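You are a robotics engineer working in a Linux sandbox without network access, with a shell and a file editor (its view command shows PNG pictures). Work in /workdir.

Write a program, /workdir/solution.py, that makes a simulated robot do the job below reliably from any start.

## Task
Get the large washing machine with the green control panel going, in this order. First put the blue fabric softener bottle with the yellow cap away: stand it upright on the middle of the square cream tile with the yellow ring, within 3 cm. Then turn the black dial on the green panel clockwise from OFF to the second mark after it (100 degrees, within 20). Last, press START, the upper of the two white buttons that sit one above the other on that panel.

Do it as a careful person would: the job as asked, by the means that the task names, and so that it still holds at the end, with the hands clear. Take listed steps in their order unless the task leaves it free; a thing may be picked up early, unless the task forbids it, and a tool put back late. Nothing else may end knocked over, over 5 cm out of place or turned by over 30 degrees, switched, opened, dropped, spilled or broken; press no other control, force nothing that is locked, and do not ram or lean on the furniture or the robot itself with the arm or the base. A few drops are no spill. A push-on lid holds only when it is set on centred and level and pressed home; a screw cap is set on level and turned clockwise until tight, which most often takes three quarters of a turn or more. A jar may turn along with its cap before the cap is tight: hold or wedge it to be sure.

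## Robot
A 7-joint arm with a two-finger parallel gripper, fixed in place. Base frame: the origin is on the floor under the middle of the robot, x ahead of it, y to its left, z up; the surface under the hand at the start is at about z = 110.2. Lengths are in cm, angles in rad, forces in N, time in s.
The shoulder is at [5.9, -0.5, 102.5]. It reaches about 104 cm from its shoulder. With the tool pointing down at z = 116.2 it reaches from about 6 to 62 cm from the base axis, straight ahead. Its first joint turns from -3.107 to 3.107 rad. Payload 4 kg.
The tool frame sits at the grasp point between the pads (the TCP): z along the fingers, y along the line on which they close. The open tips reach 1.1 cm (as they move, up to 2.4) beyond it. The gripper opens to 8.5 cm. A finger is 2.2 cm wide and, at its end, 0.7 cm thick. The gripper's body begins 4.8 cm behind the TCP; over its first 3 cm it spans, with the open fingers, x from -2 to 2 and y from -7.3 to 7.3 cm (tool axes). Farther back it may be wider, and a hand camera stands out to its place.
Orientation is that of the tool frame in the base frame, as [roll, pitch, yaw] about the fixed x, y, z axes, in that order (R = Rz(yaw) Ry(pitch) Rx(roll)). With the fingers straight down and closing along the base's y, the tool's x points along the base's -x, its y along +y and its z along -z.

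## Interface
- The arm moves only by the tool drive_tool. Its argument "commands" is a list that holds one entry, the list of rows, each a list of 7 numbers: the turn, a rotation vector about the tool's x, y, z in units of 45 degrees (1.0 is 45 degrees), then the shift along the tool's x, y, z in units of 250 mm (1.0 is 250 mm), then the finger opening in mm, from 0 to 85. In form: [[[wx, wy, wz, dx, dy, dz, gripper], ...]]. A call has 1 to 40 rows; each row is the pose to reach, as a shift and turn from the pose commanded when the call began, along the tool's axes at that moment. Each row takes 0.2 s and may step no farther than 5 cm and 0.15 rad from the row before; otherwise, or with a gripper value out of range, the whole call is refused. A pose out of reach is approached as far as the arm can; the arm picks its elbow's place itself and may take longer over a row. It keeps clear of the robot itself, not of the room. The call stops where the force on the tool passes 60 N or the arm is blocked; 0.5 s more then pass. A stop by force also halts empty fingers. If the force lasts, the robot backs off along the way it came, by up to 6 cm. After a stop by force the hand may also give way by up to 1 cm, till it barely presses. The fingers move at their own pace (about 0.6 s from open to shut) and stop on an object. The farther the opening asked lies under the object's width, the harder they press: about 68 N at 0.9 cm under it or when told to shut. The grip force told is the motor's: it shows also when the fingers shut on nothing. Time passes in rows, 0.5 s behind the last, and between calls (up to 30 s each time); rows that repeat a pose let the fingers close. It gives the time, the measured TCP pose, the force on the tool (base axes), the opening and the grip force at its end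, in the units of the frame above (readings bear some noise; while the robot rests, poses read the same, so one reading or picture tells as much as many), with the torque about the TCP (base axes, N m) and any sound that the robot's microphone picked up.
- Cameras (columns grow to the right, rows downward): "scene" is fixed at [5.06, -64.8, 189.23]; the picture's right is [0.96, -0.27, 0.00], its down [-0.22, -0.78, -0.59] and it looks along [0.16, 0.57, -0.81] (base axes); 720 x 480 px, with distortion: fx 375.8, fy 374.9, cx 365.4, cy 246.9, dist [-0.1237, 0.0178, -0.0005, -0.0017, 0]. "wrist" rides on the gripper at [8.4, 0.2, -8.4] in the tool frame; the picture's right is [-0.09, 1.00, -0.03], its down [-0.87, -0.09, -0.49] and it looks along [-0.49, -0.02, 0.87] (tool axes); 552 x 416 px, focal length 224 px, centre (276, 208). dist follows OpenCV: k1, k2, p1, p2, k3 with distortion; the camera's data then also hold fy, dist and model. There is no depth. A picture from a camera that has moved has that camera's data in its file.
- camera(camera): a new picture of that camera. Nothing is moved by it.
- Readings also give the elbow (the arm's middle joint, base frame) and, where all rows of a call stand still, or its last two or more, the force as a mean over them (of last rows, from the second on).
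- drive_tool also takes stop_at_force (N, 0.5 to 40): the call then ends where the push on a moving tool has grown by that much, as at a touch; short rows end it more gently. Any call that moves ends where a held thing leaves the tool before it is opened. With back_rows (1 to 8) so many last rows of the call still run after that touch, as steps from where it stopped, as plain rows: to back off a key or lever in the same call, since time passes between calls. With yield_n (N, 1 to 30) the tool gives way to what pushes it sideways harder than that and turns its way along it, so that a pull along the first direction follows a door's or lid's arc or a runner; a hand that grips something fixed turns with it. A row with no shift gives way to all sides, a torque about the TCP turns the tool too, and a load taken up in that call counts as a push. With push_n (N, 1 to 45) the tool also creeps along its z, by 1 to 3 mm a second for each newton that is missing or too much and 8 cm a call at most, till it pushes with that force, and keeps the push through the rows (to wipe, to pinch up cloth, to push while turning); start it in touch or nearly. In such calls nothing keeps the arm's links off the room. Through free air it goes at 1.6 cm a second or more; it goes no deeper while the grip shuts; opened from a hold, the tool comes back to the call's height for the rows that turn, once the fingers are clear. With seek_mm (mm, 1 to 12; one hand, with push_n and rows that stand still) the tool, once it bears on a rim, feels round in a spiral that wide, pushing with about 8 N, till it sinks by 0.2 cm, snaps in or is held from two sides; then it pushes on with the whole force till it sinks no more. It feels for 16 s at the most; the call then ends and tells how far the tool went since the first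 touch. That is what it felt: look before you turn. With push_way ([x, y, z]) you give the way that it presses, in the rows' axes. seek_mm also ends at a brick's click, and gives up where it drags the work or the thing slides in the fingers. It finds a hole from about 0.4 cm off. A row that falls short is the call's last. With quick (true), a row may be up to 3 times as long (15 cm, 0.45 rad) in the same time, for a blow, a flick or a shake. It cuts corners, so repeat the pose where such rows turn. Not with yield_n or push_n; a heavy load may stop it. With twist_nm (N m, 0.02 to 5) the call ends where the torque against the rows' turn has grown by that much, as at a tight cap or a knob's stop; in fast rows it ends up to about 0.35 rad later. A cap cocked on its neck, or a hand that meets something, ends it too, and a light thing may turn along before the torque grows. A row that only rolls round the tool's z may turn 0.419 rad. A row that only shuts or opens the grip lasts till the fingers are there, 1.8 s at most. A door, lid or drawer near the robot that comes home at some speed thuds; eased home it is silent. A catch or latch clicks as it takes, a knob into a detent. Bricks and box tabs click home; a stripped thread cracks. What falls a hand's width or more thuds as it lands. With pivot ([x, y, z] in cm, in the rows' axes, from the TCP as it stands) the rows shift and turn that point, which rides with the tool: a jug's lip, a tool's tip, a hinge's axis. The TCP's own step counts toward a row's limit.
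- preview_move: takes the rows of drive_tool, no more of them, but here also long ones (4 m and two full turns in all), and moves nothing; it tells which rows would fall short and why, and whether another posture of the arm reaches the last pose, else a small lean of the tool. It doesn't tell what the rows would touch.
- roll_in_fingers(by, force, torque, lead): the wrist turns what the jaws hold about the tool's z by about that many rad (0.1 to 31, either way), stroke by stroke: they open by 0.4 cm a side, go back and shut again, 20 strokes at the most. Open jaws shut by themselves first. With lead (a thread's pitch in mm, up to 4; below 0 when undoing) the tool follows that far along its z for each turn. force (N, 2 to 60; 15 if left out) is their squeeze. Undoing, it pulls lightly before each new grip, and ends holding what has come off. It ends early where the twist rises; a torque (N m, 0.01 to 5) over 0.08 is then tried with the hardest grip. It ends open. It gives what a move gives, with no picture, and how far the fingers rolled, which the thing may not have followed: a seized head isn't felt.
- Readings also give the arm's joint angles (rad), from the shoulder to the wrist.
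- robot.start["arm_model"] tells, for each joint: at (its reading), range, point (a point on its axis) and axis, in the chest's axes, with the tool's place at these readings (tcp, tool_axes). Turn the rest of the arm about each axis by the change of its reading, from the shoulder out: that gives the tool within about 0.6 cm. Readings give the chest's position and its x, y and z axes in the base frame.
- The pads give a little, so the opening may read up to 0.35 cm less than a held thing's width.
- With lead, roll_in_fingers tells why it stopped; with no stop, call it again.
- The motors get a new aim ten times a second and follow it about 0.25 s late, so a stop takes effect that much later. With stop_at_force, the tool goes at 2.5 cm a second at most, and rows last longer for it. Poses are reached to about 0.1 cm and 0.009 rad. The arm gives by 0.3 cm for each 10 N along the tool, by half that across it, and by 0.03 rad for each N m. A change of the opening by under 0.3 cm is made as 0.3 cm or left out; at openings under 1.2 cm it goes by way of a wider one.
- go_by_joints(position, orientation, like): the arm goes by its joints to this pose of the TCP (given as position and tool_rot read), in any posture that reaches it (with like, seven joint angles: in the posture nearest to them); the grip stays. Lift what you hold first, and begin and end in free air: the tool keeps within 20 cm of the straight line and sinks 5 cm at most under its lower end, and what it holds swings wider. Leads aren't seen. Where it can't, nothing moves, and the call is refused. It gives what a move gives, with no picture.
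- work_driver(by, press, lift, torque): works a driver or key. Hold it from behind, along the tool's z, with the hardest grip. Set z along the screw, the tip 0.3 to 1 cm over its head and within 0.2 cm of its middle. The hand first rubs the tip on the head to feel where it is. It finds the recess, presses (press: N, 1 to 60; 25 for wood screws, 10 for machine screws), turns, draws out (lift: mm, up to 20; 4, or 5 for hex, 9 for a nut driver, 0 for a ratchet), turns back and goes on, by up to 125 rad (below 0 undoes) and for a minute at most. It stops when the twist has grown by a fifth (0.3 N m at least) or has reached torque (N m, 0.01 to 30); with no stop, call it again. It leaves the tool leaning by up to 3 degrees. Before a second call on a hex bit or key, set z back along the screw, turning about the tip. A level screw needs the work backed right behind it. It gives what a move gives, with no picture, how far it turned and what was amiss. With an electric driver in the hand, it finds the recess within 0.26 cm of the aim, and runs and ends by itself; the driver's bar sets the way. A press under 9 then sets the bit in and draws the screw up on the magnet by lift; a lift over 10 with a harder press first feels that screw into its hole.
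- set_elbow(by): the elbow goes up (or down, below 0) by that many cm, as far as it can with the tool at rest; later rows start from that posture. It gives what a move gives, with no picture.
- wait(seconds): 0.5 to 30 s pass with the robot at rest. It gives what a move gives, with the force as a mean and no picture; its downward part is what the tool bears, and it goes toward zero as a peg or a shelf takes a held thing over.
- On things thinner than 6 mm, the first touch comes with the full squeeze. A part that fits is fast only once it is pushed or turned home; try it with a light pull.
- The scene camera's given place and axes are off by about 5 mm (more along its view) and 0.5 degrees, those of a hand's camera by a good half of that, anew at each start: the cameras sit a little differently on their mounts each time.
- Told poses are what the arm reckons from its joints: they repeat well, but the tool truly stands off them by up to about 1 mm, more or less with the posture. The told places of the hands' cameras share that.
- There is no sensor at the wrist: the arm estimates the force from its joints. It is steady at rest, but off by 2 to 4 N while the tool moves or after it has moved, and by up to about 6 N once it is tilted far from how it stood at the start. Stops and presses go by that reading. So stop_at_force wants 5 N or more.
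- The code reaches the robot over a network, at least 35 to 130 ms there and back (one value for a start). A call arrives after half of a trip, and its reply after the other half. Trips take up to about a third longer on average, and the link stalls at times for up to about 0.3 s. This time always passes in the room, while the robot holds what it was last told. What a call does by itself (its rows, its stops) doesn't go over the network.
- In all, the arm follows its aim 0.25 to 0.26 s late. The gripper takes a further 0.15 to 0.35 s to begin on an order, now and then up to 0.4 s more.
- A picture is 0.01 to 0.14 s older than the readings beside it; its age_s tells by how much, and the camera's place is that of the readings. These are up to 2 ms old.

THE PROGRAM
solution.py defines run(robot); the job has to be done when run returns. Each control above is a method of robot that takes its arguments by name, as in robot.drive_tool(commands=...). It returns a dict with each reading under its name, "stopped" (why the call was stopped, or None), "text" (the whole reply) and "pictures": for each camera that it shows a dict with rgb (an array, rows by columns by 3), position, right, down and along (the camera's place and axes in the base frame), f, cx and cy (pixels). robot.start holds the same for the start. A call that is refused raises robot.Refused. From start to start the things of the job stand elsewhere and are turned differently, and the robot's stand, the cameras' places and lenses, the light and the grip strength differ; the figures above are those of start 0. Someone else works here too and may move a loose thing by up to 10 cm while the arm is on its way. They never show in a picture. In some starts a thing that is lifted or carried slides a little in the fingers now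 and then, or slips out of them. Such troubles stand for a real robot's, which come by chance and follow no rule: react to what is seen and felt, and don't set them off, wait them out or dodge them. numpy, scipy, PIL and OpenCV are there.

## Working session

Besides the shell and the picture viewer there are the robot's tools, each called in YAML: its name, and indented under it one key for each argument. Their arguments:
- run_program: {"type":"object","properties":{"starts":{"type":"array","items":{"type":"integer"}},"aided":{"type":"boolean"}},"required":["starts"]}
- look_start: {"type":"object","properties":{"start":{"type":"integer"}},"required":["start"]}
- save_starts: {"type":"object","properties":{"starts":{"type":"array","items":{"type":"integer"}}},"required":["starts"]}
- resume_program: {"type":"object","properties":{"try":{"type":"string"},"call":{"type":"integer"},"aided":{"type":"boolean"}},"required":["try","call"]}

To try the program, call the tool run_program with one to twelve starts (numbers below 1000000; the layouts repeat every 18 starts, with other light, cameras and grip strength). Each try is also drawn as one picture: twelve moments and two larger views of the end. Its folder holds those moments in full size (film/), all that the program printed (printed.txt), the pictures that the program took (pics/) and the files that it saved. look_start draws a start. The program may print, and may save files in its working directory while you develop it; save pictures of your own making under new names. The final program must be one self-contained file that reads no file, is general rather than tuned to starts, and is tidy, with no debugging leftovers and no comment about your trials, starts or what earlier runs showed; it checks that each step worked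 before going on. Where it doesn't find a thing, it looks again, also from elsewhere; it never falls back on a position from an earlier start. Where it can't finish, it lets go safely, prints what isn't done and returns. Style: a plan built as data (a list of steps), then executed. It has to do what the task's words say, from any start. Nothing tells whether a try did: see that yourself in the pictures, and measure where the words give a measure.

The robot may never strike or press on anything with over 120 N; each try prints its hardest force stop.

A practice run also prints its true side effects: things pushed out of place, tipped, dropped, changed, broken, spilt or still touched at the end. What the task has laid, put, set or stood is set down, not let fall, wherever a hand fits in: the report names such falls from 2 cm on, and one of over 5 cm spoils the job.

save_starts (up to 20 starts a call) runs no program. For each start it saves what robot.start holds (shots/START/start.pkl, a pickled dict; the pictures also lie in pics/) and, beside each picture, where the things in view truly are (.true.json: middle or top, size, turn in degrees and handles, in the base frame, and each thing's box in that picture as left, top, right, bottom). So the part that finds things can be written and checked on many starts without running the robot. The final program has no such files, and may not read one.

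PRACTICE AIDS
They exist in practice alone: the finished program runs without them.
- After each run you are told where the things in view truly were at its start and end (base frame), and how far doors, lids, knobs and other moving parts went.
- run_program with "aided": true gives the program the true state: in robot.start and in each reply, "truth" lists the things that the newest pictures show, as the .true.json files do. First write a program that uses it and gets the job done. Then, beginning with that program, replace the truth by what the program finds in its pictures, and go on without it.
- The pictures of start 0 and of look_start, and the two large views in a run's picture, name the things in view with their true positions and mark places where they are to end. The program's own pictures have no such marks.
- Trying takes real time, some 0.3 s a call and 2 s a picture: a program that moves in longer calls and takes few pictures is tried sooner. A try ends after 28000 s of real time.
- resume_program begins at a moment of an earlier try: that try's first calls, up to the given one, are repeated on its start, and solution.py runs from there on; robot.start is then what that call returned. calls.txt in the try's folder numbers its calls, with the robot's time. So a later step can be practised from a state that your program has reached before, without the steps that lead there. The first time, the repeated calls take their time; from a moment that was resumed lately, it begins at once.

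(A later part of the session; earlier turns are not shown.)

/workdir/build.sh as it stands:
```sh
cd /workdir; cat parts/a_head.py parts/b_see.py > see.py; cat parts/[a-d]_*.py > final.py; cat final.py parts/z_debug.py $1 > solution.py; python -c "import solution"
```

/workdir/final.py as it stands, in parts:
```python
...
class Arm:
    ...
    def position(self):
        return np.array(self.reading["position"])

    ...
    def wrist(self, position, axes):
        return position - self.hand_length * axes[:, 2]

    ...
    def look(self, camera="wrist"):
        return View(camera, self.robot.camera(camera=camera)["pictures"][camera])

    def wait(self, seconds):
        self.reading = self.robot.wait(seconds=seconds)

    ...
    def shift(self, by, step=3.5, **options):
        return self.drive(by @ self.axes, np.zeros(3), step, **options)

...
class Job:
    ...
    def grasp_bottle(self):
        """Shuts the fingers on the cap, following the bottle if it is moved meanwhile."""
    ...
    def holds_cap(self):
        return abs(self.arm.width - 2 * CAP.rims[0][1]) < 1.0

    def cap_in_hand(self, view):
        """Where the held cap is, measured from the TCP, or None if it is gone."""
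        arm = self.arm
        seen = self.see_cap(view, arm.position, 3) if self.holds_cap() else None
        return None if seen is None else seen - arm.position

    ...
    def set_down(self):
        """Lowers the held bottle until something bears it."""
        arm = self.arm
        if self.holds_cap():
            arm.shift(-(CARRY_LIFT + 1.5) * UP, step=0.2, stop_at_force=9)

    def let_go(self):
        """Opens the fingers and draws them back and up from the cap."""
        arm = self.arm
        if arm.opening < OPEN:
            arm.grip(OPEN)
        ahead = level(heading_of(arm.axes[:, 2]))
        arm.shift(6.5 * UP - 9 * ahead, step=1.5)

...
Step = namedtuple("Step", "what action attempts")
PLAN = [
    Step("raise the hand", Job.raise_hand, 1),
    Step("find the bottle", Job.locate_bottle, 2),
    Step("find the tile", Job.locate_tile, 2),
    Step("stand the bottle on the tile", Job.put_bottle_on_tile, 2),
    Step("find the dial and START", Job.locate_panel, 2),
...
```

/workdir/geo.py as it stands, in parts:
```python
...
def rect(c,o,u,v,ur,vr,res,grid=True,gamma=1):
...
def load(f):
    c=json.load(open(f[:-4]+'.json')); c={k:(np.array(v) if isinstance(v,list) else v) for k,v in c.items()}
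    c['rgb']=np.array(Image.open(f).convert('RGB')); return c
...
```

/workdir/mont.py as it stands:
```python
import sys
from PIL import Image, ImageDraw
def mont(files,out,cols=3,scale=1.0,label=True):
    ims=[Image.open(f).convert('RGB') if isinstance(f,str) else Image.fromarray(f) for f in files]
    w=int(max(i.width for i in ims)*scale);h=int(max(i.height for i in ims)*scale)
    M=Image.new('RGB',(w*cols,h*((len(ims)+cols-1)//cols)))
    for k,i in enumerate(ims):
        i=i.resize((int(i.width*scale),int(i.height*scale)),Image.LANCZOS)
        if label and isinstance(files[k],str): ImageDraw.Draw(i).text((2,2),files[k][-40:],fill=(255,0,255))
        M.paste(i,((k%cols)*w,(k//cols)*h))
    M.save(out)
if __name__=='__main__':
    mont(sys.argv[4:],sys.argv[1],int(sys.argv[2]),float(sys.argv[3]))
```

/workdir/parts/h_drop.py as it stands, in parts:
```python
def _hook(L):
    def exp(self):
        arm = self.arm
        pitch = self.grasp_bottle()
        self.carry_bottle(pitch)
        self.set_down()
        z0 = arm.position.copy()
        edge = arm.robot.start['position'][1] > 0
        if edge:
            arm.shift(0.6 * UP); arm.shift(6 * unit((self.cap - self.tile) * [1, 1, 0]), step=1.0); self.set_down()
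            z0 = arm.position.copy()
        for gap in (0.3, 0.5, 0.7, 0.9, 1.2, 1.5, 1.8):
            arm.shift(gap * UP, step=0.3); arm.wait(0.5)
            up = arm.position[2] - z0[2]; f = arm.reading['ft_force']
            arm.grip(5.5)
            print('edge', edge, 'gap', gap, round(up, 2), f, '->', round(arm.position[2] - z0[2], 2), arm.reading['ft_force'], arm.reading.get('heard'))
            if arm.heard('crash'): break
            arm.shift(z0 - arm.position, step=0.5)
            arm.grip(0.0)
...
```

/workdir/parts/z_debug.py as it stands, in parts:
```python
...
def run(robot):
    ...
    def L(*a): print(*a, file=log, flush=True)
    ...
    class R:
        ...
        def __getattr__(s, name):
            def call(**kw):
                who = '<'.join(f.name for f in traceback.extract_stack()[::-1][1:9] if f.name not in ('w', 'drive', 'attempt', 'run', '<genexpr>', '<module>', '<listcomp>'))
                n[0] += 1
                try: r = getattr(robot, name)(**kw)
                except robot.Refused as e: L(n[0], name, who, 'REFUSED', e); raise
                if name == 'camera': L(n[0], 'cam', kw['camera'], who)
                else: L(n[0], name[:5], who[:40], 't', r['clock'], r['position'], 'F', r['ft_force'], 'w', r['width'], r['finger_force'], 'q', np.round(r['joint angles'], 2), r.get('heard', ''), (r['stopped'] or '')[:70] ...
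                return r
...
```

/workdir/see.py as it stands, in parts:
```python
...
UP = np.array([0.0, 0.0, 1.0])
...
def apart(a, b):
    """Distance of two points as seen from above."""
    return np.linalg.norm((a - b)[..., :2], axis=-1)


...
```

View /workdir/m.png

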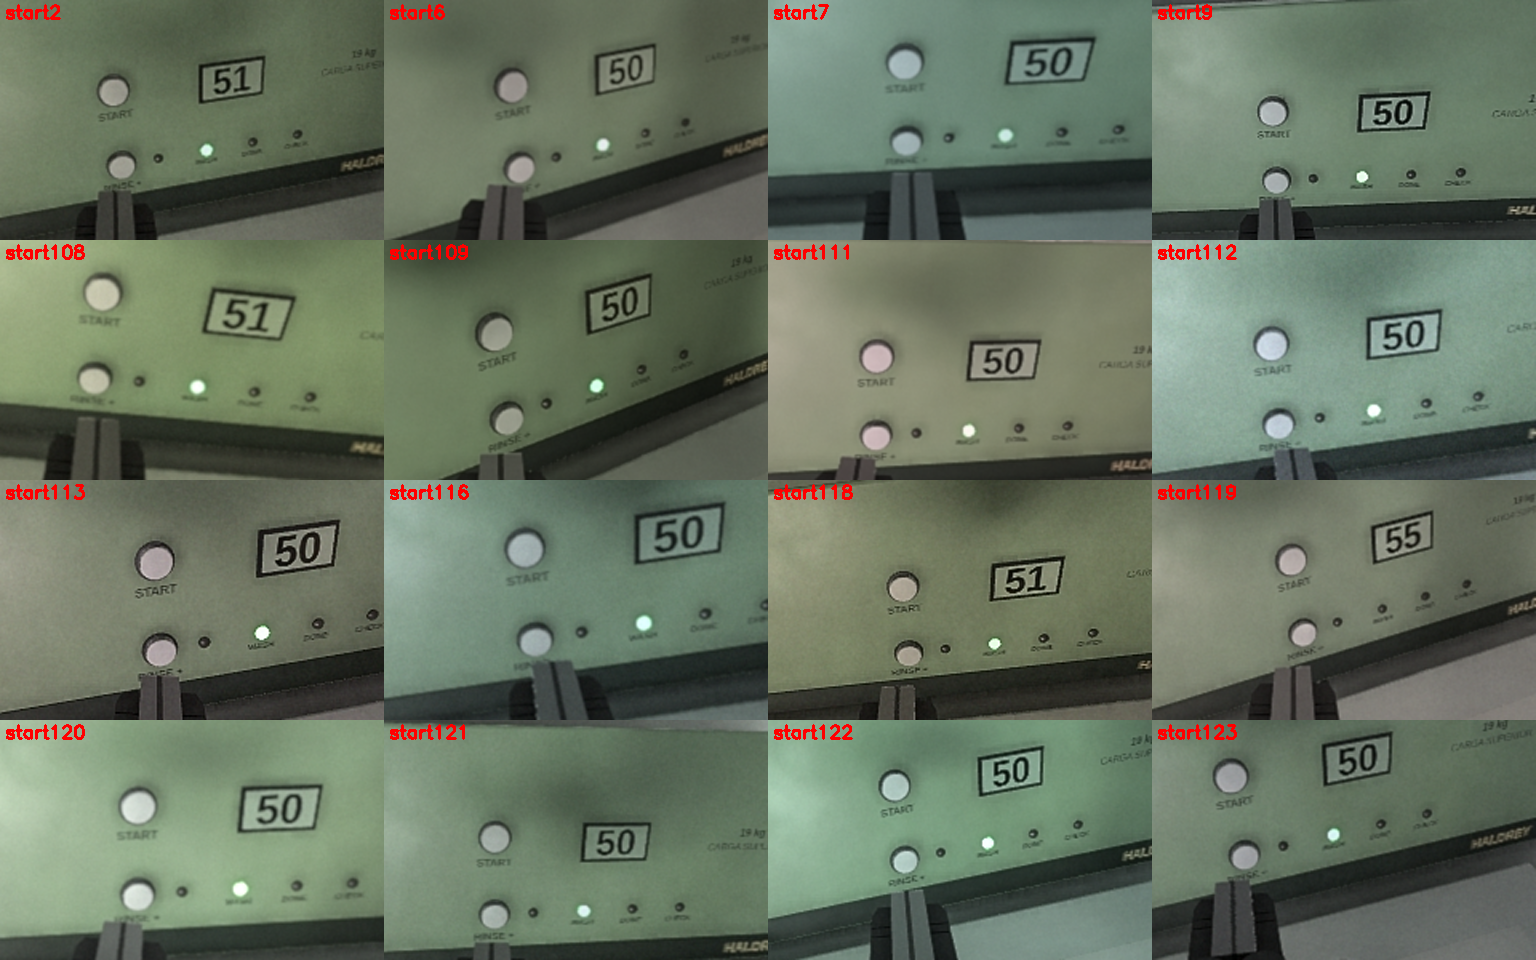

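```bash
cd /workdir && cat > parts/h_slide.py <<'EOF'

def _hook(L):
    def exp(self):
        arm = self.arm
        pitch = self.grasp_bottle()
        taken = self.cap_in_hand(arm.look())
        z0 = arm.position[2]
        def rep(tag):
            r = arm.reading; held = self.cap_in_hand(arm.look())
            L('REP', tag, r['clock'], 'dz', round(arm.position[2] - z0, 2), 'F', r['ft_force'], 'M', r['moment'], r['width'], r['finger_force'], 'slid', None if held is None else held - taken, 'way', round(apart(self.tile, arm.position), 1), r.get('heard'), r['stopped'])
        rep('grip')
        arm.shift(LIFT * UP, step=0.4); rep('lift')
        for _ in range(20):
            way = apart(self.tile, arm.position)
            if way < 0.5 or not self.holds_cap(): break
            arm.shift((self.tile - arm.position) * [1, 1, 0] / np.ceil(way / 3), step=0.5, stop_at_force=7); rep('leg')
        self.set_down(); rep('down'); self.let_go()
    PLAN[3:] = [Step('exp', exp, 1)]
LIFT = 1.5
EOF
sh build.sh parts/h_slide.py
```

```text
(no output)
```

run_program:
  starts: [119,121]
  aided: true

```text
start 119: the program ran to its end; ended at 52 s after 42 calls; force stops 0; side effects: none; picture: runs/010_start119/film.png
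truly, at the start (base frame, cm): fabric softener middle [64.9, 1.0, 123.1], turned -103.0 degrees; glazed wall tile middle [69.4, -21.3, 110.4], turned -170.0 degrees; large washer cycle dial middle [94.6, 23.1, 118.9], turned to 0.0 degrees (shut 0.0, open 250.0); large washer start button middle [96.5, -9.8, 119.6], slid to -0.0 (shut 0.0, open 0.3); large washer lid middle [63.8, -3.6, 109.5], turned to -0.0 degrees (shut 0.0, open 100.0); lid middle [64.9, 1.0, 134.8], turned -103.0 degrees; enamel dish middle [66.8, 21.4, 111.7], turned 168.0 degrees
truly, at the end (base frame, cm): fabric softener middle [69.7, -21.0, 124.0], turned -103.0 degrees; glazed wall tile middle [69.4, -21.3, 110.4], turned -170.0 degrees; large washer cycle dial middle [94.6, 23.1, 118.9], turned to 0.0 degrees (shut 0.0, open 250.0); large washer start button middle [96.5, -9.8, 119.6], slid to -0.0 (shut 0.0, open 0.3); lid middle [69.7, -21.0, 135.7], turned -103.0 degrees; large washer lid middle [63.8, -3.6, 109.5], turned to -0.0 degrees (shut 0.0, open 100.0); hanging rag middle [98.4, -9.1, 155.8], its own corners [[102.6, -9.3, 141.2], [94.0, -7.0, 140.6], [92.9, -8.4, 141.6], [102.2, -9.9, 140.6]], 8% lying open; clothespin jaw middle [90.8, -8.0, 169.2], turned to -0.0 degrees (shut 0.0, open 14.0); plastic clothespin middle [91.0, -7.2, 169.2], turned -68.0 degrees; clothespin jaw middle [92.4, -8.3, 169.2], turned to -0.0 degrees (shut 0.0, open 14.0)
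truly, parts that move: large washer cycle dial turns from 0 (shut) to 250 (open) degrees: 0 at the start, 0 to 0 on the way, 0 at the end; large washer start button slides from 0 (shut) to 3 (open) mm: -0 at the start, -0 to -0 on the way, -0 at the end; large washer lid turns from 0 (shut) to 100 (open) degrees: -0 at the start, -0 to -0 on the way, -0 at the end; clothespin jaw turns from 0 (shut) to 14 (open) degrees: -0 at the start, -0 to -0 on the way, -0 at the end; large washer temperature button slides from 0 (shut) to 3 (open) mm: -0 at the start, -0 to -0 on the way, -0 at the end; large washer extra rinse button slides from 0 (shut) to 3 (open) mm: -0 at the start, -0 to -0 on the way, -0 at the end; clothespin jaw turns from 0 (shut) to 14 (open) degrees: -0 at the start, -0 to -0 on the way, -0 at the end; clothespin jaw turns from 0 (shut) to 14 (open) degrees: -0 at the start, -0 to -0 on the way, -0 at the end
Done: the bottle is on the tile, the dial is set and the machine is running.

start 121: the program ran to its end; ended at 43 s after 39 calls; force stops 0; side effects: none; picture: runs/010_start121/film.png
truly, at the start (base frame, cm): fabric softener middle [47.6, 33.4, 124.1], turned -23.0 degrees; glazed wall tile middle [52.9, 15.7, 111.4], turned -132.0 degrees; large washer cycle dial middle [46.0, 81.9, 120.0], turned to 0.0 degrees (shut 0.0, open 250.0); large washer start button middle [71.8, 61.3, 120.6], slid to -0.0 (shut 0.0, open 0.3)
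truly, at the end (base frame, cm): fabric softener middle [53.0, 15.7, 125.0], turned -23.0 degrees; glazed wall tile middle [52.9, 15.7, 111.4], turned -132.0 degrees; large washer cycle dial middle [46.0, 81.9, 120.0], turned to 0.0 degrees (shut 0.0, open 250.0); large washer start button middle [71.8, 61.3, 120.6], slid to -0.0 (shut 0.0, open 0.3); lid middle [53.0, 15.7, 136.7], turned -23.0 degrees; large washer lid middle [45.3, 41.1, 110.5], turned to -0.0 degrees (shut 0.0, open 100.0)
truly, parts that move: large washer cycle dial turns from 0 (shut) to 250 (open) degrees: 0 at the start, 0 to 0 on the way, 0 at the end; large washer start button slides from 0 (shut) to 3 (open) mm: -0 at the start, -0 to -0 on the way, -0 at the end; large washer lid turns from 0 (shut) to 100 (open) degrees: -0 at the start, -0 to -0 on the way, -0 at the end; large washer extra rinse button slides from 0 (shut) to 3 (open) mm: -0 at the start, -0 to -0 on the way, -0 at the end; large washer temperature button slides from 0 (shut) to 3 (open) mm: -0 at the start, -0 to -0 on the way, -0 at the end
Done: the bottle is on the tile, the dial is set and the machine is running.
```

```bash
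cd /workdir && grep -h REP runs/010_start*/log.txt | cut -c1-260
```

```text
REP grip 26.9 dz 0.0 F [-1.3, 1.0, 0.3] M [-0.26, -0.19, -0.41] 4.84 84.7 slid [-0.01 -0.    0.01] way 22.8 None None
REP lift 29.2 dz 1.32 F [-1.6, 3.3, -14.1] M [-0.16, -0.37, -0.55] 4.84 85.0 slid [-0.   -0.02  0.05] way 22.8 None None
REP leg 31.1 dz 1.29 F [-2.7, 3.4, -12.9] M [-0.17, -0.29, -0.36] 4.84 84.9 slid [-0.02  0.03  0.03] way 19.9 None None
REP leg 32.9 dz 1.38 F [-1.9, 3.4, -14.5] M [-0.32, -0.2, -0.38] 4.84 85.3 slid [ 0.   -0.01  0.03] way 17.0 None None
REP leg 34.8 dz 1.37 F [-1.3, 4.7, -14.6] M [-0.26, -0.32, -0.56] 4.84 84.2 slid [-0.01  0.    0.02] way 14.2 None None
REP leg 36.6 dz 1.33 F [-0.5, 5.4, -14.0] M [-0.42, -0.28, -0.83] 4.84 84.8 slid [-0.01 -0.02  0.03] way 11.4 None None
REP leg 38.5 dz 1.32 F [-1.5, 3.2, -12.3] M [-0.29, -0.15, -0.34] 4.84 85.1 slid [ 0.01 -0.    0.04] way 8.5 None None
REP leg 41.1 dz 1.34 F [-1.8, 3.6, -12.6] M [-0.22, -0.19, -0.35] 4.84 84.6 slid [ 0.01 -0.03  0.01] way 5.7 None None
REP leg 43.0 dz 1.37 F [-0.1, 4.0, -12.0] M [-0.4, 0.2, -0.51] 4.84 85.0 slid [0.01 0.   0.03] way 2.9 None None
REP leg 44.8 dz 1.35 F [-0.2, 4.3, -13.0] M [-0.24, -0.07, -0.46] 4.84 84.1 slid [ 0.01 -0.06  0.06] way 0.1 None None
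REP down 47.0 dz 0.82 F [0.1, 2.2, -7.1] M [-0.14, -0.07, -0.38] 4.84 83.8 slid [ 0.01 -0.03  0.02] way 0.1 None stopped in row 8: the force on the tool changed by as much as was asked; the commanded pose now lies on the row's line, as far along as the tool go
REP grip 20.6 dz 0.0 F [0.9, -1.3, 0.7] M [0.18, 0.15, 0.18] 4.97 59.3 slid [-0.   -0.   -0.01] way 18.5 None None
REP lift 22.4 dz 1.48 F [0.4, -1.4, -12.5] M [0.25, -0.13, 0.27] 4.97 59.1 slid [ 0.04  0.01 -0.02] way 18.5 None None
REP leg 24.3 dz 1.47 F [0.2, 0.6, -10.8] M [0.02, 0.07, 0.08] 4.97 59.4 slid [0.   0.02 0.  ] way 15.8 None None
REP leg 26.4 dz 1.47 F [0.8, -0.6, -11.4] M [0.12, 0.01, 0.18] 4.97 59.4 slid [-0.02  0.03  0.01] way 13.2 None None
REP leg 28.3 dz 1.44 F [1.1, 0.0, -11.0] M [0.16, 0.14, 0.11] 4.97 59.6 slid [-0.02  0.03 -0.01] way 10.6 None None
REP leg 30.4 dz 1.47 F [0.0, -0.8, -11.3] M [-0.08, 0.02, 0.35] 4.97 59.6 slid [ 0.04  0.02 -0.05] way 7.9 None None
REP leg 32.3 dz 1.49 F [1.3, -0.3, -11.3] M [0.17, 0.12, 0.18] 4.97 59.4 slid [ 0.04  0.05 -0.02] way 5.3 None None
REP leg 34.3 dz 1.49 F [0.7, 0.2, -10.9] M [0.15, -0.05, 0.08] 4.97 59.6 slid [0.01 0.03 0.  ] way 2.7 None None
REP leg 36.3 dz 1.45 F [1.0, -0.9, -12.4] M [0.36, 0.04, 0.15] 4.97 59.5 slid [ 0.   -0.    0.03] way 0.0 None None
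REP down 38.5 dz 0.86 F [1.3, -2.1, -6.7] M [0.23, 0.13, 0.26] 4.97 59.6 slid [ 0.03 -0.01  0.04] way 0.1 None stopped in row 7: the force on the tool changed by as much as was asked; the commanded pose now lies on the row's line, as far along as the tool got
```

```bash
cd /workdir && sed -i 's/^LIFT = .*/LIFT = 4.6/' parts/h_slide.py && sh build.sh parts/h_slide.py
```

```text
(no output)
```

run_program:
  starts: [119,121]
  aided: true

```text
start 119: the program ran to its end; ended at 56 s after 42 calls; force stops 0; side effects: none; picture: runs/011_start119/film.png
truly, at the start (base frame, cm): fabric softener middle [64.9, 1.0, 123.1], turned -103.0 degrees; glazed wall tile middle [69.4, -21.3, 110.4], turned -170.0 degrees; large washer cycle dial middle [94.6, 23.1, 118.9], turned to 0.0 degrees (shut 0.0, open 250.0); large washer start button middle [96.5, -9.8, 119.6], slid to -0.0 (shut 0.0, open 0.3); large washer lid middle [63.8, -3.6, 109.5], turned to -0.0 degrees (shut 0.0, open 100.0); lid middle [64.9, 1.0, 134.8], turned -103.0 degrees; enamel dish middle [66.8, 21.4, 111.7], turned 168.0 degrees
truly, at the end (base frame, cm): fabric softener middle [69.5, -21.0, 124.0], turned -103.0 degrees; glazed wall tile middle [69.4, -21.3, 110.4], turned -170.0 degrees; large washer cycle dial middle [94.6, 23.1, 118.9], turned to 0.0 degrees (shut 0.0, open 250.0); large washer start button middle [96.5, -9.8, 119.6], slid to -0.0 (shut 0.0, open 0.3); lid middle [69.5, -21.0, 135.7], turned -103.0 degrees; large washer lid middle [63.8, -3.6, 109.5], turned to -0.0 degrees (shut 0.0, open 100.0); hanging rag middle [98.4, -9.1, 155.8], its own corners [[102.6, -9.3, 141.2], [94.0, -7.0, 140.6], [92.9, -8.4, 141.6], [102.2,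 -9.9, 140.6]], 8% lying open; clothespin jaw middle [90.8, -8.0, 169.2], turned to -0.0 degrees (shut 0.0, open 14.0); plastic clothespin middle [91.0, -7.2, 169.2], turned -68.0 degrees; clothespin jaw middle [92.4, -8.3, 169.2], turned to -0.0 degrees (shut 0.0, open 14.0)
truly, parts that move: large washer cycle dial turns from 0 (shut) to 250 (open) degrees: 0 at the start, 0 to 0 on the way, 0 at the end; large washer start button slides from 0 (shut) to 3 (open) mm: -0 at the start, -0 to -0 on the way, -0 at the end; large washer lid turns from 0 (shut) to 100 (open) degrees: -0 at the start, -0 to -0 on the way, -0 at the end; clothespin jaw turns from 0 (shut) to 14 (open) degrees: -0 at the start, -0 to -0 on the way, -0 at the end; large washer temperature button slides from 0 (shut) to 3 (open) mm: -0 at the start, -0 to -0 on the way, -0 at the end; large washer extra rinse button slides from 0 (shut) to 3 (open) mm: -0 at the start, -0 to -0 on the way, -0 at the end; clothespin jaw turns from 0 (shut) to 14 (open) degrees: -0 at the start, -0 to -0 on the way, -0 at the end; clothespin jaw turns from 0 (shut) to 14 (open) degrees: -0 at the start, -0 to -0 on the way, -0 at the end
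Done: the bottle is on the tile, the dial is set and the machine is running.

start 121: the program ran to its end; ended at 49 s after 39 calls; force stops 0; side effects: none; picture: runs/011_start121/film.png
truly, at the start (base frame, cm): fabric softener middle [47.6, 33.4, 124.1], turned -23.0 degrees; glazed wall tile middle [52.9, 15.7, 111.4], turned -132.0 degrees; large washer cycle dial middle [46.0, 81.9, 120.0], turned to 0.0 degrees (shut 0.0, open 250.0); large washer start button middle [71.8, 61.3, 120.6], slid to -0.0 (shut 0.0, open 0.3)
truly, at the end (base frame, cm): fabric softener middle [52.8, 15.7, 125.0], turned -23.0 degrees; glazed wall tile middle [52.9, 15.7, 111.4], turned -132.0 degrees; large washer cycle dial middle [46.0, 81.9, 120.0], turned to 0.0 degrees (shut 0.0, open 250.0); large washer start button middle [71.8, 61.3, 120.6], slid to -0.0 (shut 0.0, open 0.3); lid middle [52.8, 15.7, 136.7], turned -23.0 degrees; large washer lid middle [45.3, 41.1, 110.5], turned to -0.0 degrees (shut 0.0, open 100.0)
truly, parts that move: large washer cycle dial turns from 0 (shut) to 250 (open) degrees: 0 at the start, 0 to 0 on the way, 0 at the end; large washer start button slides from 0 (shut) to 3 (open) mm: -0 at the start, -0 to -0 on the way, -0 at the end; large washer lid turns from 0 (shut) to 100 (open) degrees: -0 at the start, -0 to -0 on the way, -0 at the end; large washer extra rinse button slides from 0 (shut) to 3 (open) mm: -0 at the start, -0 to -0 on the way, -0 at the end; large washer temperature button slides from 0 (shut) to 3 (open) mm: -0 at the start, -0 to -0 on the way, -0 at the end; clothespin jaw turns from 0 (shut) to 14 (open) degrees: -0 at the start, -0 to -0 on the way, -0 at the end
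Done: the bottle is on the tile, the dial is set and the machine is running.
```

```bash
cd /workdir && grep -h REP runs/011_start*/log.txt | cut -c1-260
```

```text
REP grip 27.6 dz 0.0 F [-0.3, 0.9, 0.1] M [-0.09, -0.14, -0.35] 4.88 84.8 slid [ 0.   -0.   -0.01] way 22.7 None None
REP lift 31.5 dz 4.47 F [-2.3, 3.3, -13.3] M [-0.25, -0.39, -0.52] 4.84 84.4 slid [ 0.01 -0.03  0.02] way 22.9 None None
REP leg 33.4 dz 4.43 F [-1.7, 4.3, -14.0] M [-0.11, -0.53, -0.49] 4.84 84.3 slid [-0.02  0.    0.06] way 20.0 None None
REP leg 35.4 dz 4.53 F [-0.6, 5.0, -13.9] M [-0.42, -0.18, -0.85] 4.84 84.7 slid [ 0.02  0.   -0.01] way 17.2 None None
REP leg 37.2 dz 4.51 F [0.3, 3.9, -13.5] M [-0.28, -0.18, -0.47] 4.84 83.5 slid [0.02 0.02 0.  ] way 14.3 None None
REP leg 39.1 dz 4.44 F [-0.6, 3.4, -12.3] M [-0.01, -0.16, -0.37] 4.84 84.4 slid [ 0.02 -0.03  0.  ] way 11.4 None None
REP leg 41.0 dz 4.53 F [-0.6, 3.3, -12.7] M [-0.22, -0.11, -0.31] 4.84 84.7 slid [0.01 0.   0.04] way 8.6 None None
REP leg 42.8 dz 4.5 F [0.0, 4.1, -12.2] M [-0.44, -0.05, -0.53] 4.84 83.9 slid [ 0.01  0.01 -0.03] way 5.7 None None
REP leg 44.8 dz 4.47 F [0.2, 4.2, -13.0] M [-0.25, -0.13, -0.48] 4.84 84.0 slid [-0.02 -0.01 -0.03] way 2.9 None None
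REP leg 46.7 dz 4.55 F [-0.3, 4.0, -12.4] M [-0.12, 0.03, -0.65] 4.84 83.0 slid [ 0.01  0.   -0.  ] way 0.1 None None
REP down 51.5 dz 0.81 F [-0.1, 2.4, -6.0] M [-0.11, -0.3, -0.42] 4.84 82.4 slid [-0.01 -0.06  0.01] way 0.2 None None
REP grip 21.0 dz 0.0 F [1.4, -1.3, -0.6] M [0.07, 0.0, 0.31] 4.91 59.2 slid [-0.  0. -0.] way 18.4 None None
REP lift 25.1 dz 4.64 F [-0.1, -1.1, -11.2] M [0.13, -0.06, 0.08] 4.91 59.2 slid [ 0.05  0.04 -0.04] way 18.4 None None
REP leg 27.1 dz 4.63 F [1.0, -1.1, -12.0] M [0.21, -0.03, 0.26] 4.91 59.2 slid [ 0.01  0.03 -0.03] way 15.7 None None
REP leg 29.1 dz 4.65 F [1.1, -1.5, -11.4] M [0.14, 0.09, 0.24] 4.91 59.6 slid [-0.02 -0.01 -0.04] way 13.1 None None
REP leg 31.1 dz 4.61 F [0.9, -0.5, -10.8] M [-0.1, 0.05, 0.28] 4.91 59.5 slid [-0.04  0.02 -0.01] way 10.5 None None
REP leg 33.2 dz 4.61 F [1.9, -0.2, -10.8] M [0.12, 0.18, 0.18] 4.91 59.3 slid [-0.07 -0.03 -0.04] way 7.9 None None
REP leg 35.2 dz 4.62 F [1.5, -0.7, -10.5] M [0.15, 0.15, 0.31] 4.91 59.4 slid [-0.04  0.02 -0.04] way 5.2 None None
REP leg 37.2 dz 4.54 F [-0.5, -1.6, -10.9] M [0.29, -0.03, 0.1] 4.91 59.2 slid [-0.01  0.02 -0.  ] way 2.6 None None
REP leg 39.2 dz 4.63 F [0.5, -0.8, -10.4] M [-0.06, 0.09, 0.18] 4.91 59.7 slid [-0.02 -0.05 -0.01] way 0.1 None None
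REP down 44.6 dz 0.91 F [2.5, -0.5, -6.4] M [0.12, 0.26, 0.34] 4.91 59.0 slid [ 0.01 -0.03 -0.01] way 0.1 None stopped in row 21: the force on the tool changed by as much as was asked; the commanded pose now lies on the row's line, as far along as the tool got
```

```bash
cd /workdir && cat > parts/h_res.py <<'EOF'

def _hook(L):
    def exp(self):
        arm = self.arm
        arm.opening = 0.0
        z0 = arm.position[2]
        def rep(tag):
            r = arm.reading; t = {o['name']: o for o in arm.robot.camera(camera='wrist')['truth']}
            print('REP', tag, r['clock'], 'dz', round(arm.position[2] - z0, 2), 'F', r['ft_force'], 'M', r['moment'], r['width'], r['finger_force'], 'cap', np.array(t['lid']['middle']) - arm.position if 'lid' in t else None, r.get('heard'), r['stopped'])
        arm.shift(2.6 * UP, step=0.6); rep('lift'); print(arm.reading['text'])
        for _ in range(3):
            arm.wait(0.5); rep('wait')
        arm.shift(1.0 * UP, step=0.6); rep('lift')
        self.set_down(); rep('down'); self.let_go()
    PLAN[:] = [Step('exp', exp, 1)]
EOF
sh build.sh parts/h_res.py; python -c "
import json;print(json.load(open('shots/0/pics/000_scene.true.json'))['things'][0])"
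```

```text
{'name': 'fabric softener', 'centre': [70.7, -16.8, 123.4], 'size': [11.2, 6.6, 26.3], 'yaw': -110.0, 'tilt': 0, 'foot_top_z': [110.2, 136.5], 'box': [535, 165, 592, 245]}
```

resume_program:
  try: "008_start119"
  call: 19
  aided: true

```text
start 119: the program crashed; ended at 30 s after 2 calls; force stops 0; side effects: softener/cap is still touched; picture: runs/012_start119/film.png
truly, at the start (base frame, cm): fabric softener middle [64.9, 1.0, 123.1], turned -103.0 degrees; glazed wall tile middle [69.4, -21.3, 110.4], turned -170.0 degrees; large washer cycle dial middle [94.6, 23.1, 118.9], turned to 0.0 degrees (shut 0.0, open 250.0); large washer start button middle [96.5, -9.8, 119.6], slid to -0.0 (shut 0.0, open 0.3); large washer lid middle [63.8, -3.6, 109.5], turned to -0.0 degrees (shut 0.0, open 100.0); lid middle [64.9, 1.0, 134.8], turned -103.0 degrees; enamel dish middle [66.8, 21.4, 111.7], turned 168.0 degrees
truly, at the end (base frame, cm): fabric softener middle [65.0, 1.3, 123.1], turned -101.0 degrees; glazed wall tile middle [69.4, -21.3, 110.4], turned -170.0 degrees; large washer cycle dial middle [94.6, 23.1, 118.9], turned to 0.0 degrees (shut 0.0, open 250.0); large washer start button middle [96.5, -9.8, 119.6], slid to -0.0 (shut 0.0, open 0.3); lid middle [65.0, 1.3, 134.8], turned -100.0 degrees; large washer lid middle [63.8, -3.6, 109.5], turned to -0.0 degrees (shut 0.0, open 100.0); enamel dish middle [66.8, 21.4, 111.7], turned 168.0 degrees; large washer temperature button middle [94.2, 10.1, 114.4], slid to -0.0 (shut 0.0, open 0.3); hanging rag middle [98.4, -9.1, 155.8], its own corners [[102.6, -9.3, 141.2], [94.0, -7.0, 140.6], [92.9, -8.4, 141.6], [102.2, -9.9, 140.6]], 8% lying open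; large washer extra rinse button middle [94.5, -9.9, 113.9], slid to -0.0 (shut 0.0, open 0.3); plastic clothespin middle [91.0, -7.2, 169.2], turned -68.0 degrees; clothespin jaw middle [90.8, -8.0, 169.2], turned to -0.0 degrees (shut 0.0, open 14.0); clothespin jaw middle [92.4, -8.3, 169.2], turned to -0.0 degrees (shut 0.0, open 14.0)
truly, parts that move: large washer cycle dial turns from 0 (shut) to 250 (open) degrees: 0 at the start, 0 to 0 on the way, 0 at the end; large washer start button slides from 0 (shut) to 3 (open) mm: -0 at the start, -0 to -0 on the way, -0 at the end; large washer lid turns from 0 (shut) to 100 (open) degrees: -0 at the start, -0 to -0 on the way, -0 at the end; clothespin jaw turns from 0 (shut) to 14 (open) degrees: -0 at the start, -0 to -0 on the way, -0 at the end; large washer temperature button slides from 0 (shut) to 3 (open) mm: -0 at the start, -0 to -0 on the way, -0 at the end; large washer extra rinse button slides from 0 (shut) to 3 (open) mm: -0 at the start, -0 to -0 on the way, -0 at the end; clothespin jaw turns from 0 (shut) to 14 (open) degrees: -0 at the start, -0 to -0 on the way, -0 at the end; clothespin jaw turns from 0 (shut) to 14 (open) degrees: -0 at the start, -0 to -0 on the way, -0 at the end
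Traceback (most recent call last):
  File "solution.py", line 907, in run
    _run(R())
    ~~~~^^^^^
  File "solution.py", line 863, in run
    if not any(attempt(job, step) for _ in range(step.attempts)):
           ~~~^^^^^^^^^^^^^^^^^^^^^^^^^^^^^^^^^^^^^^^^^^^^^^^^^^
  File "solution.py", line 863, in <genexpr>
    if not any(attempt(job, step) for _ in range(step.attempts)):
               ~~~~~~~^^^^^^^^^^^
  File "solution.py", line 849, in attempt
    step.action(job)
    ~~~~~~~~~~~^^^^^
  File "solution.py", line 918, in exp
    arm.shift(2.6 * UP, step=0.6); rep('lift'); print(arm.reading['text'])
                                   ~~~^^^^^^^^
  File "solution.py", line 917, in rep
    print('REP', tag, r['clock'], 'dz', round(arm.position[2] - z0, 2), 'F', r['ft_force'], 'M', r['moment'], r['width'], r['finger_force'], 'cap', np.array(t['lid']['middle']) - arm.position if 'lid' in t else None, r.get('heard'), r['stopped'])
                                                                                                                                                             ~~~~~~~~^^^^^^^^^^
KeyError: 'middle'
```

```bash
cd /workdir && sed -i "s/\['middle'\]/['centre']/" parts/h_res.py && sh build.sh parts/h_res.py
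```

```text
(no output)
```

resume_program:
  try: "008_start119"
  call: 19
  aided: true

```text
start 119: the program ran to its end; ended at 41 s after 14 calls; force stops 0; side effects: none; picture: runs/013_start119/film.png
truly, at the start (base frame, cm): fabric softener middle [64.9, 1.0, 123.1], turned -103.0 degrees; glazed wall tile middle [69.4, -21.3, 110.4], turned -170.0 degrees; large washer cycle dial middle [94.6, 23.1, 118.9], turned to 0.0 degrees (shut 0.0, open 250.0); large washer start button middle [96.5, -9.8, 119.6], slid to -0.0 (shut 0.0, open 0.3); large washer lid middle [63.8, -3.6, 109.5], turned to -0.0 degrees (shut 0.0, open 100.0); lid middle [64.9, 1.0, 134.8], turned -103.0 degrees; enamel dish middle [66.8, 21.4, 111.7], turned 168.0 degrees
truly, at the end (base frame, cm): fabric softener middle [65.2, 1.7, 123.1], turned -101.0 degrees; glazed wall tile middle [69.4, -21.3, 110.4], turned -170.0 degrees; large washer cycle dial middle [94.6, 23.1, 118.9], turned to 0.0 degrees (shut 0.0, open 250.0); large washer start button middle [96.5, -9.8, 119.6], slid to -0.0 (shut 0.0, open 0.3); lid middle [65.2, 1.7, 134.8], turned -100.0 degrees; large washer lid middle [63.8, -3.6, 109.5], turned to -0.0 degrees (shut 0.0, open 100.0); enamel dish middle [66.8, 21.4, 111.7], turned 168.0 degrees; clothespin jaw middle [90.8, -8.0, 169.2], turned to -0.0 degrees (shut 0.0, open 14.0); plastic clothespin middle [91.0, -7.2, 169.2], turned -68.0 degrees
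truly, parts that move: large washer cycle dial turns from 0 (shut) to 250 (open) degrees: 0 at the start, 0 to 0 on the way, 0 at the end; large washer start button slides from 0 (shut) to 3 (open) mm: -0 at the start, -0 to -0 on the way, -0 at the end; large washer lid turns from 0 (shut) to 100 (open) degrees: -0 at the start, -0 to -0 on the way, -0 at the end; large washer temperature button slides from 0 (shut) to 3 (open) mm: -0 at the start, -0 to -0 on the way, -0 at the end; large washer extra rinse button slides from 0 (shut) to 3 (open) mm: -0 at the start, -0 to -0 on the way, -0 at the end; clothespin jaw turns from 0 (shut) to 14 (open) degrees: -0 at the start, -0 to -0 on the way, -0 at the end; clothespin jaw turns from 0 (shut) to 14 (open) degrees: -0 at the start, -0 to -0 on the way, -0 at the end; clothespin jaw turns from 0 (shut) to 14 (open) degrees: -0 at the start, -0 to -0 on the way, -0 at the end
REP lift 29.7 dz 3.19 F [-1.2, 5.2, -0.8] M [-0.15, -0.49, -0.49] 4.92 84.6 cap [ 0.39 -0.09 -2.81] None None
clock: 29.7
position: [64.91, 1.49, 137.61]
tool_rot: [-3.138, -0.992, 0.026]
ft_force: [-1.2, 5.2, -0.8]
moment: [-0.15, -0.49, -0.49]
width: 4.92
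finger_force: 84.6
joint angles: [0.0, 0.079, -0.019, 1.164, -0.009, 0.908, 0.01]
elbow: [9.31, -0.5, 144.39]
joints allow a turn about the tool's z of: [2.967, -3.142]
chest position: [-0.0, 0.01, 102.47]
chest axes: [[1.0, 0.0, 0.0], [0.0, 1.0, -0.0001], [0.0, 0.0001, 1.0]]
REP wait 30.8 dz 3.19 F [-1.4, 5.3, -0.8] M [-0.16, -0.51, -0.5] 4.92 84.9 cap [ 0.39 -0.09 -2.81] None None
REP wait 31.9 dz 3.19 F [-1.4, 5.0, -0.7] M [-0.14, -0.5, -0.46] 4.92 84.8 cap [ 0.39 -0.08 -2.81] None None
REP wait 33.1 dz 3.19 F [-1.3, 5.2, -0.7] M [-0.16, -0.5, -0.48] 4.92 84.9 cap [ 0.39 -0.08 -2.81] None None
REP lift 34.1 dz 3.19 F [-1.1, 3.5, -12.0] M [-0.4, -0.36, -0.45] 4.92 84.8 cap [ 0.36 -0.05 -2.81] None None
REP down 36.0 dz 3.18 F [-0.3, 4.0, -9.5] M [-0.35, -0.36, -0.51] 4.92 84.9 cap [ 0.38 -0.16 -2.8 ] None stopped in row 6: the force on the tool changed by as much as was asked; the commanded pose now lies on the row's line, as far along as the tool got
Done: the bottle is on the tile, the dial is set and the machine is running.
```

```bash
cd /workdir && python mont.py m.png 3 0.9 runs/008_start121/pics/025_wrist.png runs/008_start121/pics/028_wrist.png $(ls runs/013_start119/pics/*wrist.png | tail -6 | head -1)
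```

```text
(no output)
```

View /workdir/m.png

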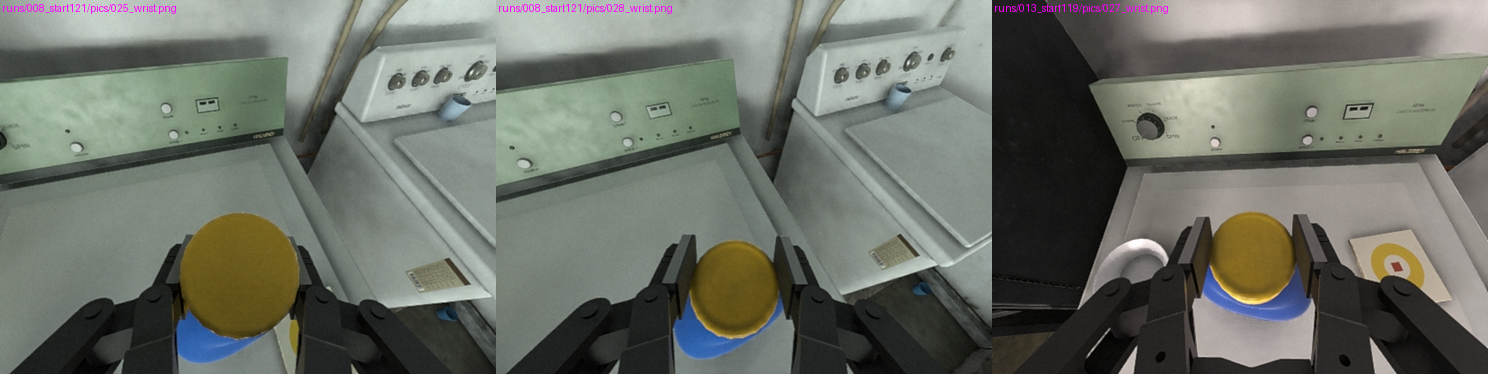

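```bash
cd /workdir && sed -i "s/arm.shift(2.6 \* UP, step=0.6); rep('lift'); print(arm.reading\['text'\])/arm.shift(4.4 * UP, step=0.6); rep('lift')/; s/range(3)/range(1)/" parts/h_res.py && sh build.sh parts/h_res.py
```

```text
(no output)
```

resume_program:
  try: "008_start119"
  call: 19
  aided: true

```text
start 119: the program ran to its end; ended at 41 s after 10 calls; force stops 0; side effects: none; picture: runs/014_start119/film.png
truly, at the start (base frame, cm): fabric softener middle [64.9, 1.0, 123.1], turned -103.0 degrees; glazed wall tile middle [69.4, -21.3, 110.4], turned -170.0 degrees; large washer cycle dial middle [94.6, 23.1, 118.9], turned to 0.0 degrees (shut 0.0, open 250.0); large washer start button middle [96.5, -9.8, 119.6], slid to -0.0 (shut 0.0, open 0.3); large washer lid middle [63.8, -3.6, 109.5], turned to -0.0 degrees (shut 0.0, open 100.0); lid middle [64.9, 1.0, 134.8], turned -103.0 degrees; enamel dish middle [66.8, 21.4, 111.7], turned 168.0 degrees
truly, at the end (base frame, cm): fabric softener middle [65.1, 1.5, 123.1], turned -101.0 degrees; glazed wall tile middle [69.4, -21.3, 110.4], turned -170.0 degrees; large washer cycle dial middle [94.6, 23.1, 118.9], turned to 0.0 degrees (shut 0.0, open 250.0); large washer start button middle [96.5, -9.8, 119.6], slid to -0.0 (shut 0.0, open 0.3); lid middle [65.1, 1.5, 134.8], turned -99.0 degrees; large washer lid middle [63.8, -3.6, 109.5], turned to -0.0 degrees (shut 0.0, open 100.0); enamel dish middle [66.8, 21.4, 111.7], turned 168.0 degrees; clothespin jaw middle [90.8, -8.0, 169.2], turned to -0.0 degrees (shut 0.0, open 14.0); plastic clothespin middle [91.0, -7.2, 169.2], turned -68.0 degrees
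truly, parts that move: large washer cycle dial turns from 0 (shut) to 250 (open) degrees: 0 at the start, 0 to 0 on the way, 0 at the end; large washer start button slides from 0 (shut) to 3 (open) mm: -0 at the start, -0 to -0 on the way, -0 at the end; large washer lid turns from 0 (shut) to 100 (open) degrees: -0 at the start, -0 to -0 on the way, -0 at the end; large washer temperature button slides from 0 (shut) to 3 (open) mm: -0 at the start, -0 to -0 on the way, -0 at the end; large washer extra rinse button slides from 0 (shut) to 3 (open) mm: -0 at the start, -0 to -0 on the way, -0 at the end; clothespin jaw turns from 0 (shut) to 14 (open) degrees: -0 at the start, -0 to -0 on the way, -0 at the end; clothespin jaw turns from 0 (shut) to 14 (open) degrees: -0 at the start, -0 to -0 on the way, -0 at the end; clothespin jaw turns from 0 (shut) to 14 (open) degrees: -0 at the start, -0 to -0 on the way, -0 at the end
REP lift 30.8 dz 4.3 F [-1.9, 4.4, -14.1] M [-0.22, -0.31, -0.6] 4.88 85.3 cap [ 0.02 -0.11 -3.02] None None
REP wait 31.9 dz 4.31 F [-2.0, 4.4, -14.1] M [-0.22, -0.41, -0.51] 4.88 85.3 cap [ 0.06 -0.08 -3.03] None None
REP lift 32.9 dz 5.37 F [-1.9, 5.1, -15.2] M [-0.33, -0.62, -0.68] 4.88 85.3 cap [ 0.09 -0.13 -2.99] None None
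REP down 36.5 dz 3.36 F [-0.3, 5.3, -8.7] M [-0.53, -0.37, -0.65] 4.88 85.7 cap [ 0.1  -0.13 -2.98] None stopped in row 14: the force on the tool changed by as much as was asked; the commanded pose now lies on the row's line, as far along as the tool got
Done: the bottle is on the tile, the dial is set and the machine is running.
```

```bash
cd /workdir && cat > parts/h_res.py <<'EOF'

def _hook(L):
    def exp(self):
        arm = self.arm
        arm.opening = 0.0
        z0 = arm.position[2]
        def rep(tag):
            r = arm.reading; t = {o['name']: o for o in arm.robot.camera(camera='wrist')['truth']}
            print('REP', tag, r['clock'], 'dz', round(arm.position[2] - z0, 2), 'F', r['ft_force'], r['width'], r['finger_force'], 'cap', np.array(t['lid']['centre']) - arm.position if 'lid' in t else None, t.get('lid', {}).get('tilt'), r.get('heard'), (r['stopped'] or '')[:60])
        arm.shift(np.array([1.0, -3, 3.5]), step=0.9); rep('up')
        for _ in range(3):
            arm.shift(np.array([0.6, -2, 0]), step=0.7); rep('leg')
        arm.shift(np.array([-2.8, 9, 0]), step=1.2); rep('back')
        arm.shift(-8 * UP, step=0.3, stop_at_force=9); rep('down'); self.let_go()
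    PLAN[:] = [Step('exp', exp, 1)]
EOF
sh build.sh parts/h_res.py
```

```text
(no output)
```

resume_program:
  try: "008_start121"
  call: 21
  aided: true

```text
start 121: the program ran to its end; ended at 45 s after 14 calls; force stops 0; side effects: softener was dropped, not set down; fabric softener was let fall 5 cm into its place; picture: runs/015_start121/film.png
truly, at the start (base frame, cm): fabric softener middle [47.6, 33.4, 124.1], turned -23.0 degrees; glazed wall tile middle [52.9, 15.7, 111.4], turned -132.0 degrees; large washer cycle dial middle [46.0, 81.9, 120.0], turned to 0.0 degrees (shut 0.0, open 250.0); large washer start button middle [71.8, 61.3, 120.6], slid to -0.0 (shut 0.0, open 0.3)
truly, at the end (base frame, cm): fabric softener middle [52.9, 25.7, 124.1], turned -46.0 degrees; glazed wall tile middle [53.4, 11.5, 111.4], turned -134.0 degrees; large washer cycle dial middle [46.0, 81.9, 120.0], turned to 0.0 degrees (shut 0.0, open 250.0); large washer start button middle [71.8, 61.3, 120.6], slid to -0.0 (shut 0.0, open 0.3); lid middle [52.9, 25.7, 135.8], turned -46.0 degrees; large washer lid middle [45.3, 41.1, 110.5], turned to -0.0 degrees (shut 0.0, open 100.0); enamel dish middle [17.7, 38.2, 112.8], turned -179.0 degrees
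truly, parts that move: large washer cycle dial turns from 0 (shut) to 250 (open) degrees: 0 at the start, 0 to 0 on the way, 0 at the end; large washer start button slides from 0 (shut) to 3 (open) mm: -0 at the start, -0 to -0 on the way, -0 at the end; large washer lid turns from 0 (shut) to 100 (open) degrees: -0 at the start, -0 to -0 on the way, -0 at the end; large washer extra rinse button slides from 0 (shut) to 3 (open) mm: -0 at the start, -0 to -0 on the way, -0 at the end; large washer temperature button slides from 0 (shut) to 3 (open) mm: -0 at the start, -0 to -0 on the way, -0 at the end; clothespin jaw turns from 0 (shut) to 14 (open) degrees: -0 at the start, -0 to -0 on the way, -0 at the end
REP up 27.7 dz 3.57 F [1.2, -0.2, -10.7] 4.91 59.8 cap [-0.09  0.    0.68] 0 None 
REP leg 29.7 dz 3.63 F [0.8, -0.4, 0.5] 0.44 2.3 cap [ 3.55 -2.81 -5.48] 0 None stopped in row 3: the held thing left the tool; the commande
REP leg 31.1 dz 3.63 F [1.4, -0.5, -0.4] 0.0 45.7 cap [ 2.98 -0.8  -5.48] 0 None 
REP leg 32.4 dz 3.61 F [1.0, -1.2, -0.3] 0.0 45.8 cap [ 2.31  1.24 -5.46] 0 None 
REP back 35.0 dz 3.65 F [1.0, -1.7, -0.2] 0.0 45.7 cap [ 5.14 -7.84 -5.5 ] 0 None 
REP down 41.1 dz -4.39 F [1.2, -0.9, 0.1] 0.0 45.8 cap [ 5.14 -7.81  2.54] 0 None 
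Done: the bottle is on the tile, the dial is set and the machine is running.
```

```bash
cd /workdir && python - <<'EOF'
from geo import *
import glob
out=[]
for d,c,fs in (('runs/008_start123',(79.3,-24.3,122.6),None),('runs/008_start118',(82.6,4.4,124.0),None)):
    c=np.array(c)
    for f in sorted(glob.glob(d+'/pics/*wrist.png'))[:2]:
        p=load(f); s=c-p['position']; s[2]=0; s/=np.linalg.norm(s); u=np.cross(s,[0,0,1])
        print(f,p['position'])
        out.append(rect(p,c-[0,0,13.15],u,np.array([0,0,1.]),(-7,7),(0,30),26,gamma=0.7))
Image.fromarray(np.hstack(out)).save('m.png')
EOF
```

```text
runs/008_start123/pics/000_wrist.png [ 28.77  -4.73 121.48]
runs/008_start123/pics/008_wrist.png [ 47.64 -13.82 163.64]
runs/008_start118/pics/000_wrist.png [ 29.22   0.28 121.04]
runs/008_start118/pics/010_wrist.png [ 50.1    2.47 163.4 ]
```

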